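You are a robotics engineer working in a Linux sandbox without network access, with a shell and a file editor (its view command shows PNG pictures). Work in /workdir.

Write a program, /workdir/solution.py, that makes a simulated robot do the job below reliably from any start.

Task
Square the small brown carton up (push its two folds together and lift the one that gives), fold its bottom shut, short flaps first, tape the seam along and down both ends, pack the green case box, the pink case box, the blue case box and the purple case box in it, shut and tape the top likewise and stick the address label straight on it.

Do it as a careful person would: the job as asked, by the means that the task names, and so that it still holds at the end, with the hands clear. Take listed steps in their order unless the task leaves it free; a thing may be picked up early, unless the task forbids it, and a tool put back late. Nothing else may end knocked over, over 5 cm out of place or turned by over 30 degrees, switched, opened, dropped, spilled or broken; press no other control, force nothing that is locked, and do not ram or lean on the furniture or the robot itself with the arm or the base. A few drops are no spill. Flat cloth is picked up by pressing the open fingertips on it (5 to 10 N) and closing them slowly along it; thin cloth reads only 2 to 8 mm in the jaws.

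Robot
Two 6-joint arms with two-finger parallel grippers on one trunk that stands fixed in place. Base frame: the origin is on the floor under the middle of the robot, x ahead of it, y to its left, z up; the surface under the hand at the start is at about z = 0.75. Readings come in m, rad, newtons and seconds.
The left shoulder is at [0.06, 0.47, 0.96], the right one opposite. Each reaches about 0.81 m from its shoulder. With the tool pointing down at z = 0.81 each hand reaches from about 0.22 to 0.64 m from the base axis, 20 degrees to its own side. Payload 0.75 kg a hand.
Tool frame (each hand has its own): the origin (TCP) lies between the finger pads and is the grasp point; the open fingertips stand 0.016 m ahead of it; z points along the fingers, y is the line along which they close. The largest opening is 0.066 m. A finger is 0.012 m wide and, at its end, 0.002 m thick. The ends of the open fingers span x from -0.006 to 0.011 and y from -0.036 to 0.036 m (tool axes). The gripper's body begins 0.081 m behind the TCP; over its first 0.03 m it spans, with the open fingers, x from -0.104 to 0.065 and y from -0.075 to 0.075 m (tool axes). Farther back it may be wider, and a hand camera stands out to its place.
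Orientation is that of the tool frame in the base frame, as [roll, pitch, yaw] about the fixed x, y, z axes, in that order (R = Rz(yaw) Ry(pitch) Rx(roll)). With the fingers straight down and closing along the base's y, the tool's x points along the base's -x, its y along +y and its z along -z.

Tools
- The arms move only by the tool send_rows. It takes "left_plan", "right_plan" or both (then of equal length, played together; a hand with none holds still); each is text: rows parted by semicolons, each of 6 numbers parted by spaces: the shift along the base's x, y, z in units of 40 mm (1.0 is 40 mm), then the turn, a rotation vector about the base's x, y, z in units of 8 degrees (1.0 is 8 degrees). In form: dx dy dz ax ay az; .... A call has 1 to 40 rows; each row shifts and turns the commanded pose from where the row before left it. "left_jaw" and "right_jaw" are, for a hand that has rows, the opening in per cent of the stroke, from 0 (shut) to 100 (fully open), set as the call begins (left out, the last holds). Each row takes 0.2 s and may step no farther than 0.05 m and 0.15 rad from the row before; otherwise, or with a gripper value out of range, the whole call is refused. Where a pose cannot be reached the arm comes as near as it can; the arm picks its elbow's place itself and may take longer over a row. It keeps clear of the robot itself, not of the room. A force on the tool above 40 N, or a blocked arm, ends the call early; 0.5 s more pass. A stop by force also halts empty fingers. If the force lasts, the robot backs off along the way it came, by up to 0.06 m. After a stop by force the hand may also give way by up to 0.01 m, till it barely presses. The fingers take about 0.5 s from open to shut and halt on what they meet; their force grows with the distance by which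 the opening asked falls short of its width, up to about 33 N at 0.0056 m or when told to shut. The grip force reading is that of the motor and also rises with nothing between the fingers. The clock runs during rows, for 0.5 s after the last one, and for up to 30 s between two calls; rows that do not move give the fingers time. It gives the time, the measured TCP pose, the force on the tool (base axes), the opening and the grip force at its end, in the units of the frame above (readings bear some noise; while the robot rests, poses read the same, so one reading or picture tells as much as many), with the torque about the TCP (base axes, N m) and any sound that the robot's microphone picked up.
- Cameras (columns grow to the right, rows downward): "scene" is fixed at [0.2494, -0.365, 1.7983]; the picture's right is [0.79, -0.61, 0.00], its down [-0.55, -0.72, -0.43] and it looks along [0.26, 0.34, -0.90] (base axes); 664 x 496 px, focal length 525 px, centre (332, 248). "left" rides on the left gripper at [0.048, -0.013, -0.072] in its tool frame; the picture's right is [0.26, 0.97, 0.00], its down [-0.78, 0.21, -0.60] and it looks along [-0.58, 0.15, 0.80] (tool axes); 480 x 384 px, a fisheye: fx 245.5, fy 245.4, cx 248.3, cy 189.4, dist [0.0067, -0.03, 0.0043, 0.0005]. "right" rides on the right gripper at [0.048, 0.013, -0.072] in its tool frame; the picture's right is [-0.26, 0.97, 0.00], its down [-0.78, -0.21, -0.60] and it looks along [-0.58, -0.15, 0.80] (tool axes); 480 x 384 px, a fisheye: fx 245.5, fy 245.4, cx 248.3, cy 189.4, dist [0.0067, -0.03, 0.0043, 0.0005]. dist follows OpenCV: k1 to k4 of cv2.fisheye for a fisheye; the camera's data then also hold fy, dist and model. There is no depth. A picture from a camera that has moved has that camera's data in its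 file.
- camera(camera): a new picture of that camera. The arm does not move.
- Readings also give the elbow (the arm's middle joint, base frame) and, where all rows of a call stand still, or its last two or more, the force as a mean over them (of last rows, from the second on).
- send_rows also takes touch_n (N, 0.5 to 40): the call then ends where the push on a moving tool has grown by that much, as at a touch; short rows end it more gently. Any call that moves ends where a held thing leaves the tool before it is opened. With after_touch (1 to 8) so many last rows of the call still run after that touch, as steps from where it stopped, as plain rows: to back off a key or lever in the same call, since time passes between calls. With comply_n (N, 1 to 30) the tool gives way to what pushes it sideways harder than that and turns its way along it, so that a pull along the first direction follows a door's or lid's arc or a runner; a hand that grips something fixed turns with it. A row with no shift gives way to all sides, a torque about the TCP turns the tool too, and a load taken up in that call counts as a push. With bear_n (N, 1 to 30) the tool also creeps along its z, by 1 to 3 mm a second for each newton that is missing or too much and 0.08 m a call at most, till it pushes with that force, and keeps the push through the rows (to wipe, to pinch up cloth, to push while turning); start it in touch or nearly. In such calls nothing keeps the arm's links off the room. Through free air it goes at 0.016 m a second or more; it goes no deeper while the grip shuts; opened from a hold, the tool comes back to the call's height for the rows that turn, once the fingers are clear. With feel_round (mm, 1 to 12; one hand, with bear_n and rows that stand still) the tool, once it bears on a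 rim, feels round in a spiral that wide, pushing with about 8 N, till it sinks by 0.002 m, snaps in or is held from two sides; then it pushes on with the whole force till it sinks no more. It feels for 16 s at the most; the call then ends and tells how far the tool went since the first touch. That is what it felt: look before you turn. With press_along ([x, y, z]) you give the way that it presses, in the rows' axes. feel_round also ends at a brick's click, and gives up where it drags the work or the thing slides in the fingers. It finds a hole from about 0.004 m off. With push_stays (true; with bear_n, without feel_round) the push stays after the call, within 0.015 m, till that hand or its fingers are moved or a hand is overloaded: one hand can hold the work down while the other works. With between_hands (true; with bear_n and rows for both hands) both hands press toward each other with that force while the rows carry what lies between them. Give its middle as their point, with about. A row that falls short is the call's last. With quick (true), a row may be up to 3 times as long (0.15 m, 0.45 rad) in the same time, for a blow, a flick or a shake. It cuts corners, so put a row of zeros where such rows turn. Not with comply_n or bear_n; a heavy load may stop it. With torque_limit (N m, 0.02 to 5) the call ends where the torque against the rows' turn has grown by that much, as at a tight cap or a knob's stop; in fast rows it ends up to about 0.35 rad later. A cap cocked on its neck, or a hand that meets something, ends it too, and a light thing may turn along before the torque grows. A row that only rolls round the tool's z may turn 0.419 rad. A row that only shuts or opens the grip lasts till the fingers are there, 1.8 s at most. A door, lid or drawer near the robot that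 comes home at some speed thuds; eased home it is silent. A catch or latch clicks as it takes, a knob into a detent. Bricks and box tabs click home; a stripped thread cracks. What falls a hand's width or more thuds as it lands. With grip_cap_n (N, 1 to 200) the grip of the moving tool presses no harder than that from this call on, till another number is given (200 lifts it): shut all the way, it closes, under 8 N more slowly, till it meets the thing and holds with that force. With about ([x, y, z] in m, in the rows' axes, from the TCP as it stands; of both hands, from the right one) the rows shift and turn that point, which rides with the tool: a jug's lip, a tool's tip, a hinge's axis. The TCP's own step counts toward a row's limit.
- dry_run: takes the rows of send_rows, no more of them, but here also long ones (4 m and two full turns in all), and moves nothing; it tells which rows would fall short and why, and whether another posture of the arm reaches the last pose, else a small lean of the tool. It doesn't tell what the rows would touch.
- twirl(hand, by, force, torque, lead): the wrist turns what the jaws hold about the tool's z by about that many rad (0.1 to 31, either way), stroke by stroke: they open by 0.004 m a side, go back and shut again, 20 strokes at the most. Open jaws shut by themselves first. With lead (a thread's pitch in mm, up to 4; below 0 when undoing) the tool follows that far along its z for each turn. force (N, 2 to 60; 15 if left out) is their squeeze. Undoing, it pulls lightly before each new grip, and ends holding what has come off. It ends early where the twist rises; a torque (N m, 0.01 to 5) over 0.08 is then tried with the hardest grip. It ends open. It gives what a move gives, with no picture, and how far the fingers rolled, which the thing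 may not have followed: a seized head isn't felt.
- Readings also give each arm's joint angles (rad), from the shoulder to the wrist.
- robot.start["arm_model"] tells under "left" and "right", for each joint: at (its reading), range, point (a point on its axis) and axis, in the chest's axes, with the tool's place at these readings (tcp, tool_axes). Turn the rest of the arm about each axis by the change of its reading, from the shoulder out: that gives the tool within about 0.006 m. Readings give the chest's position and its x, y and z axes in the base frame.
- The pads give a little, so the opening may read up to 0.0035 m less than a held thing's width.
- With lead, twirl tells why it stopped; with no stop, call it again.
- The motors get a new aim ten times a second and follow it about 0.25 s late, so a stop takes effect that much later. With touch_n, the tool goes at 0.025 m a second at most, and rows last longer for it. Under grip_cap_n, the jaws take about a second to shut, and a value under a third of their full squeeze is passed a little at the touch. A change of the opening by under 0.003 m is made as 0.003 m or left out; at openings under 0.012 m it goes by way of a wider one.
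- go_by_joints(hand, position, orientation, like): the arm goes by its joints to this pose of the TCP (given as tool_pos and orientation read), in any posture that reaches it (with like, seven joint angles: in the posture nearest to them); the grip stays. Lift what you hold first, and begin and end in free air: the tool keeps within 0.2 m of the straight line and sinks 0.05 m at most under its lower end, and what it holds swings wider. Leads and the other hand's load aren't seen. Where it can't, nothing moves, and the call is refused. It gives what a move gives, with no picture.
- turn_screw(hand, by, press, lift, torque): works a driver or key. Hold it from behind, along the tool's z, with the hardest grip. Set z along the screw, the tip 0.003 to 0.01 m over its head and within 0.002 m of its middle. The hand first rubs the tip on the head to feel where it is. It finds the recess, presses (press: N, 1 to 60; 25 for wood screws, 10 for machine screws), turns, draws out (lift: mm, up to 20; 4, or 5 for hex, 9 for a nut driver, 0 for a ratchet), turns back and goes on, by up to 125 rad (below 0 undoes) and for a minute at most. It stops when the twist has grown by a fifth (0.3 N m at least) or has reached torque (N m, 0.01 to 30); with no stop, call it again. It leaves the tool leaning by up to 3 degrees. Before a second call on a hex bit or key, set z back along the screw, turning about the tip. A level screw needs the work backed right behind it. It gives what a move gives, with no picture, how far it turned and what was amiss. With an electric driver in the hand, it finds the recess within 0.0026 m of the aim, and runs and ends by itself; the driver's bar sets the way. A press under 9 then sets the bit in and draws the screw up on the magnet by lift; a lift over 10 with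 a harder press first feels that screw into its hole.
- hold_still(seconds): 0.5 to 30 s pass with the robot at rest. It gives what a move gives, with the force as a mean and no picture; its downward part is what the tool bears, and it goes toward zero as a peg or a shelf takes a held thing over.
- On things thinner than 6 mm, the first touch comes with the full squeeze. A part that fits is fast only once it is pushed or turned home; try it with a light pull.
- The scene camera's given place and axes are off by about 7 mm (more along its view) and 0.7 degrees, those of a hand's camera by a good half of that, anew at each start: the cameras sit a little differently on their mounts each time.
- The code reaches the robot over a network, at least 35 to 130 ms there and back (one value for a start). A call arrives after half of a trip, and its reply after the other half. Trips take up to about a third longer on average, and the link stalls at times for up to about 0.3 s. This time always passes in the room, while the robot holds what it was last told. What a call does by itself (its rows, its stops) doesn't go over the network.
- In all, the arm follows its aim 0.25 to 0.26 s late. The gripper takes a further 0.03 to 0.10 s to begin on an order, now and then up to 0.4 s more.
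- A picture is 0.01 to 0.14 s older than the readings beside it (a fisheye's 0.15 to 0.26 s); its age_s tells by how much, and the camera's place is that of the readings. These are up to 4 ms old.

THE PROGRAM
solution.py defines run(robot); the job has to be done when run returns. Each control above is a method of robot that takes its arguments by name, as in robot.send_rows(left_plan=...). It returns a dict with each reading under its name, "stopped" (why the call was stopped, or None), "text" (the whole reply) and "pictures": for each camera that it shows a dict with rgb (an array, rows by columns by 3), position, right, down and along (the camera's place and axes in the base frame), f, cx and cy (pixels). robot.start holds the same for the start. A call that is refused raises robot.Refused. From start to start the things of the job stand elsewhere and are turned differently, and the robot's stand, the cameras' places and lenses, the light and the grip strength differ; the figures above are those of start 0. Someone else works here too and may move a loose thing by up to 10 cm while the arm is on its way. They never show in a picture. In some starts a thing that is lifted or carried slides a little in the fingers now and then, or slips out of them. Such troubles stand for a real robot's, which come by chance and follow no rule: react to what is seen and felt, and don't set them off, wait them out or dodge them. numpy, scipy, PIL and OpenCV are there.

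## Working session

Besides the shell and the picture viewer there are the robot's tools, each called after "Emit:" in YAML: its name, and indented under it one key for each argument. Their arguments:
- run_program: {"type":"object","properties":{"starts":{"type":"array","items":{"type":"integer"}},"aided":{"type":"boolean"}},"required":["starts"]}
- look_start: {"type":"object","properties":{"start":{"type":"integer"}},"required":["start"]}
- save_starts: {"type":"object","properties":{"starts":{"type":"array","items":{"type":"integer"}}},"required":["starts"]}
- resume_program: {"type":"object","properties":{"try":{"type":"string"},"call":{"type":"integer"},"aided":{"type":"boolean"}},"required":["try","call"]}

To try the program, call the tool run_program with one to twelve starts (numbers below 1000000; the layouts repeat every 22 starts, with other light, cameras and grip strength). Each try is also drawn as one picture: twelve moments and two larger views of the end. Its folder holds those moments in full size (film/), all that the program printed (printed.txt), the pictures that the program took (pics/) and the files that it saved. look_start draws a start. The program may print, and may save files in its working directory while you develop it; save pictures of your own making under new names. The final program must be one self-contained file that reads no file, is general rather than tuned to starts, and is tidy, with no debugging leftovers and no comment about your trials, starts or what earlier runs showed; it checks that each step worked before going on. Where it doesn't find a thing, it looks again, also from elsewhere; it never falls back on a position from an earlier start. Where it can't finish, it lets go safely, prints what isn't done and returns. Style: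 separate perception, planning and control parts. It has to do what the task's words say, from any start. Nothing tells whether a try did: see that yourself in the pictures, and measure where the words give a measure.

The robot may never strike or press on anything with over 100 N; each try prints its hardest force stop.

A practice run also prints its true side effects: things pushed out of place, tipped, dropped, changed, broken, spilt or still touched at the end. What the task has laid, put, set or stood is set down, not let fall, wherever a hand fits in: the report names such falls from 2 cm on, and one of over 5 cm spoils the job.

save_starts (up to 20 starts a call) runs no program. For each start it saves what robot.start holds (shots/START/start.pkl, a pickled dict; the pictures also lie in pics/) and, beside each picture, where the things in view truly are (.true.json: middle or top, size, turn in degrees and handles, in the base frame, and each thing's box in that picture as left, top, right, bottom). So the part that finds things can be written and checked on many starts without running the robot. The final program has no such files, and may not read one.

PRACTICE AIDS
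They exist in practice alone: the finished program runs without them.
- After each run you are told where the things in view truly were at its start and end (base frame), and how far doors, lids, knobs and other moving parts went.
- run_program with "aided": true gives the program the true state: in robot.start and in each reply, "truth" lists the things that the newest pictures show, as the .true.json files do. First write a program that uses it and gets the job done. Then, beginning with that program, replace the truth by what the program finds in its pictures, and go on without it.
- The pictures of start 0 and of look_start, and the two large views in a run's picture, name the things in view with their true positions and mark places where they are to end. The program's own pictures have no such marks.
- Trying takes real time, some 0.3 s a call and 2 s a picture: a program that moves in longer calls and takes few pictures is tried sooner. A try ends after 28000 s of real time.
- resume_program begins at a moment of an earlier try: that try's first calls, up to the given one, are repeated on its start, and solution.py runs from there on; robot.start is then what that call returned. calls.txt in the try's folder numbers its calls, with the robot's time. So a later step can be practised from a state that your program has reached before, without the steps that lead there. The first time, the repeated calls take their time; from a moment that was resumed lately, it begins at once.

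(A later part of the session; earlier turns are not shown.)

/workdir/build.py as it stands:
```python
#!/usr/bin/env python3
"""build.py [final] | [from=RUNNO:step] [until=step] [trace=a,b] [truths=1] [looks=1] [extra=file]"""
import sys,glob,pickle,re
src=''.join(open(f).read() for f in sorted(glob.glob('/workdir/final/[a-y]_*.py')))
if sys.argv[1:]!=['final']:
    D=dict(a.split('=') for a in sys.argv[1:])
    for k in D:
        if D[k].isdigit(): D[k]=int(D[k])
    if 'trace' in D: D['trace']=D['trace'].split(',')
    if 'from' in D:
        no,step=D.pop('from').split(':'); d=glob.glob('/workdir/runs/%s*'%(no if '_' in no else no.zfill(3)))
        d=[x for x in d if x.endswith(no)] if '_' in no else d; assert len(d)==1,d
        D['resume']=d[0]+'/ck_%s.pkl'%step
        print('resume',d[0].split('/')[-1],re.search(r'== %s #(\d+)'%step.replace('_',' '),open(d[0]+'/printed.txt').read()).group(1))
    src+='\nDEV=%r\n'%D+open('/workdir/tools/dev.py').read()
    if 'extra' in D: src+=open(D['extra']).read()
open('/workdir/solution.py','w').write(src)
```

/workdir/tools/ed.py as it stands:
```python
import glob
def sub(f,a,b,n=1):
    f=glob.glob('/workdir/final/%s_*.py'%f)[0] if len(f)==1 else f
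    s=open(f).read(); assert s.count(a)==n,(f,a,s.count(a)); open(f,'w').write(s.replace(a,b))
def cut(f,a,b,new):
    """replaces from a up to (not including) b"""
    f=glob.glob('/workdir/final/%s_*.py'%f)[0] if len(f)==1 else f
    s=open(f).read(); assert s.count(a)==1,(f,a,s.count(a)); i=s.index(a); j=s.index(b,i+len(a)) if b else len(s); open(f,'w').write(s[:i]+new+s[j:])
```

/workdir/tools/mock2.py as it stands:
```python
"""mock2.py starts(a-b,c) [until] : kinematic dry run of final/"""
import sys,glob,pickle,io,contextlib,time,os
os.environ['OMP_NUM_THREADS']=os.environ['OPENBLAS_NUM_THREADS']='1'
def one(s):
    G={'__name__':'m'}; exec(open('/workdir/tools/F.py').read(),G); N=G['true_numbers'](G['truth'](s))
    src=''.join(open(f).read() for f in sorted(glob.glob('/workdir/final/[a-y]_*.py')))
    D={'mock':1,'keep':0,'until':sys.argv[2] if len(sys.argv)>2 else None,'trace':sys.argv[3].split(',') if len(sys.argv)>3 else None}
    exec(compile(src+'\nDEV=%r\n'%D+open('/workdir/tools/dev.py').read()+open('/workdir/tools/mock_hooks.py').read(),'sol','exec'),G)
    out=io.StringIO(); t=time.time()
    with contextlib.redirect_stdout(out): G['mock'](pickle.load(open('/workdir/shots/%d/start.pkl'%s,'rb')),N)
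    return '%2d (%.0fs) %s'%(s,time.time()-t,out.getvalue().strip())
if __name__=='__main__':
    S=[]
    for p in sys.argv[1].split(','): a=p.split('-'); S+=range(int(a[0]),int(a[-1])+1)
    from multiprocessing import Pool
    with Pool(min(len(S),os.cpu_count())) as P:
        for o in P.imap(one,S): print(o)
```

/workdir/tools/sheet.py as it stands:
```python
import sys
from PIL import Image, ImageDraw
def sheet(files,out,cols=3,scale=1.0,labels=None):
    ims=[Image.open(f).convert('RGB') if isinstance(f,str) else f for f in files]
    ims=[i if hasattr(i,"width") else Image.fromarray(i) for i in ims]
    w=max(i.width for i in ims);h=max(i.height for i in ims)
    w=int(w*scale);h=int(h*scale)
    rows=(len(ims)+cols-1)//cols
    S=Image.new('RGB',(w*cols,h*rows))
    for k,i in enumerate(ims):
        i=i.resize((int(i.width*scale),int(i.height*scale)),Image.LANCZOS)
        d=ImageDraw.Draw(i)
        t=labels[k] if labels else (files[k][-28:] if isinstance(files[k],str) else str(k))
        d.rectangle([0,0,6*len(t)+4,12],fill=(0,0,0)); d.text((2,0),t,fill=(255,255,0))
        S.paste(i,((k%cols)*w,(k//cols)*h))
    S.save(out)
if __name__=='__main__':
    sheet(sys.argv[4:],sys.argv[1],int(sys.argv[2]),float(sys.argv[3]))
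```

Emit:
resume_program:
  try: "057_start1"
  call: 101
  aided: true

```text
start 1: the program ran to its end; ended at 243 s after 66 calls; force stops 0; side effects: none; picture: runs/058_start1/film.png
truly, at the start (base frame, m): green case box middle [0.346, 0.102, 0.769], turned -41.0 degrees; small brown carton inside top [0.435, -0.085, 0.838], turned -90.0 degrees; pink case box middle [0.376, 0.24, 0.769], turned 170.0 degrees; blue case box middle [0.487, 0.139, 0.769], turned 90.0 degrees; purple case box middle [0.692, -0.273, 0.769], turned -83.0 degrees; address label middle [0.625, 0.16, 0.825], turned -90.0 degrees; small brown carton back bottom flap middle [0.386, -0.255, 0.762], turned to 0.0 degrees (shut 90.0, open 0.0); small brown carton front bottom flap middle [0.386, -0.085, 0.752], turned to 0.0 degrees (shut 90.0, open 0.0); small brown carton back wall middle [0.48, -0.255, 0.762], turned to 178.0 degrees (shut 90.0, open 0.0); small brown carton left bottom flap middle [0.39, -0.05, 0.759], turned to 0.0 degrees (shut 90.0, open 0.0); small brown carton left wall middle [0.48, -0.05, 0.759], turned to 2.0 degrees (shut 90.0, open 0.0); small brown carton back top flap middle [0.574, -0.255, 0.762], turned to 0.0 degrees (shut 90.0, open 0.0); small brown carton front top flap middle [0.574, -0.085, 0.752], turned to 0.0 degrees (shut 90.0, open 0.0); small brown carton left top flap middle [0.57, -0.05, 0.759], turned to 0.0 degrees (shut 90.0, open 0.0); red tape gun middle [0.499, -0.503, 0.779], turned 5.0 degrees; label feeder middle [0.651, 0.16, 0.787], turned -90.0 degrees
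truly, at the end (base frame, m): small brown carton middle [0.335, 0.003, 0.886], turned -90.0 degrees; green case box middle [0.413, 0.533, 0.769], turned 10.0 degrees; small brown carton inside top [0.421, 0.003, 0.931], turned -90.0 degrees; pink case box middle [0.414, 0.405, 0.769], turned 169.0 degrees; blue case box middle [0.533, 0.404, 0.769], turned 172.0 degrees; purple case box middle [0.692, -0.273, 0.769], turned -83.0 degrees; address label middle [0.625, 0.16, 0.825], turned -90.0 degrees; small brown carton left bottom flap middle [0.421, 0.118, 0.976], turned to 0.0 degrees (shut 90.0, open 0.0)
truly, parts that move: small brown carton back bottom flap turns from 90 (shut) to 0 (open) degrees: 0 at the start, -3.9 to 11.3 on the way, 1.2 at the end; small brown carton front bottom flap turns from 90 (shut) to 0 (open) degrees: 0 at the start, 0 to 0 on the way, 0 at the end; small brown carton back wall turns from 90 (shut) to 0 (open) degrees: 178 at the start, 45 to 178 on the way, 94.9 at the end; small brown carton left bottom flap turns from 90 (shut) to 0 (open) degrees: 0 at the start, 0 to 0 on the way, 0 at the end; small brown carton left wall turns from 90 (shut) to 0 (open) degrees: 2 at the start, 2 to 135 on the way, 85.1 at the end; small brown carton back top flap turns from 90 (shut) to 0 (open) degrees: 0 at the start, 0 to 0.6 on the way, 0.6 at the end; small brown carton front top flap turns from 90 (shut) to 0 (open) degrees: 0 at the start, 0 to 0 on the way, 0 at the end; small brown carton left top flap turns from 90 (shut) to 0 (open) degrees: 0 at the start, 0 to 0 on the way, 0 at the end
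28 -318 910 e(2 -1 2) F(-7 -10 9) g0.0
         [ 426 -161  838] yaw -0.5 t [ 1.   -0.01  0.  ] th [74.7] bot 0 ? -0 0 top 0 ? -0 0
   #136 go:1487 |L tip 433 -20 755 e(-1 -2 2) F(2 -1 2) g0.0 |R tip 429 -301 916 e(2 -1 6) F(-10 -11 14) g0.0
         [ 426 -152  841] yaw -0.3 t [ 1.   -0.01  0.  ] th [80.6] bot 0 ? -0 0 top 0 ? -0 0
   #138 go:1487 |L tip 434 -20 755 e(-1 -2 2) F(2 0 3) g0.0 |R tip 431 -275 919 e(2 2 10) F(-10 -10 22) g0.0
         [ 427 -139  843] yaw -0.3 t [ 1. -0. -0.] th [89.7] bot 0 ? -0 0 top 0 ? -0 0
   #140 square:1509 |L tip 438 102 814 e(0 0 -1) F(6 -6 -6) g0.0 |R tip 431 -273 919 e(3 4 11) F(-10 -8 22) g0.0
         [ 427 -138  839] yaw -0.2 t [ 1. -0. -0.] th [88.5] bot 0 ? -0 0 top 0 ? -0 0
   #142 square:1511 |L tip 438 103 815 e(0 1 0) F(4 -3 -5) g0.0 |R tip 440 -137 868 e(7 -1 25) F(-11 -19 25) g0.0
         [435 -64 814] yaw 0.3 t [ 1.  0. -0.] th [135.0] bot 0 ? -0 0 top 0 ? -0 0
   #144 square:1512 |L tip 438 103 815 e(0 0 0) F(2 -3 -5) g0.0 |R tip 428 -303 914 e(1 1 1) F(8 7 0) g0.0
         [ 429 -137  839] yaw -0.6 t [ 1.   -0.01  0.  ] th [88.5] bot 0 ? -0 0 top 0 ? -0 0
   #146 square:1513 |L tip 438 103 817 e(0 0 2) F(3 -2 -4) g0.0 |R tip 425 -343 962 e(-1 1 -2) F(0 -1 -6) g0.0
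         [ 429 -137  839] yaw -0.4 t [ 1.   -0.01  0.  ] th [88.5] bot 0 ? -0 0 top 0 ? ? 0
    est [ 431 -142  838] yaw -1.0 roll -90 sh -0.6 up [1 0 1 0]
    tru front [0.429, -0.135, 0.752] yaw 0.0 tilt 0 th [88.5] bot ? ? -0 ? top ? ? ? ?
== square #151 t212 cpu2
   #155 stand_up:1544 |R tip 341 -132 922 e(0 -1 0) F(-4 -6 4) g46.1
         [ 429 -138  839] yaw -0.7 t [ 1.   -0.01  0.  ] th [88.5] bot 0 0 -0 0 top ? ? -0 0
   #156 stand_up:1545s |R tip 341 -132 922 e(0 -1 0) F(-4 -6 4) g46.1
   #157 stand_up:1546 |R tip 343 -130 924 e(2 2 2) F(-1 -2 5) g4.7
         [ 429 -137  839] yaw -0.7 t [ 1.   -0.01  0.  ] th [89.2] bot 0 0 -0 -4 top ? ? -0 0
   #159 stand_up:1547 |R tip 485 6 976 e(1 0 3) F(-10 -12 -3) g4.0
         [406   1 890] yaw 0.2 t [ 0.05 -0.   -1.  ] th [89.1] bot 0 0 -0 11 top ? ? -0 0
   #161 stand_up:1548 |R tip 485 6 976 e(1 0 3) F(-7 -9 -3) g33.1
         [406   2 891] yaw 0.1 t [ 0.06 -0.   -1.  ] th [89.1] bot 0 0 -0 1 top ? ? -0 0
   #163 stand_up:1549 |R tip 466 -18 1038 e(0 1 4) F(11 13 4) g32.8
         [422  -4 886] yaw 0.0 t [ 0. -0. -1.] th [85.1] bot 0 0 -0 1 top ? ? -0 1
    est [428  -8 886] yaw -0.1 roll 0 sh -3.8 up [0 0 1 2]
    tru front [0.335, 0.003, 0.886] yaw 0.0 tilt 90 
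== stand #167 t243 cpu2
```

```bash
cd /workdir
ls runs/044*/pics | grep right | grep png; ls runs/054*/pics | grep -v json | tail -3; python3 tools/sheet.py view/a.png 3 1 $(ls runs/044*/pics/*right.png | tail -2) $(ls runs/054*/pics/*left.png | tail -1)
```

```text
162_right.png
169_right.png
172_right.png
175_right.png
277_scene.png
282_left.png
283_scene.png
```

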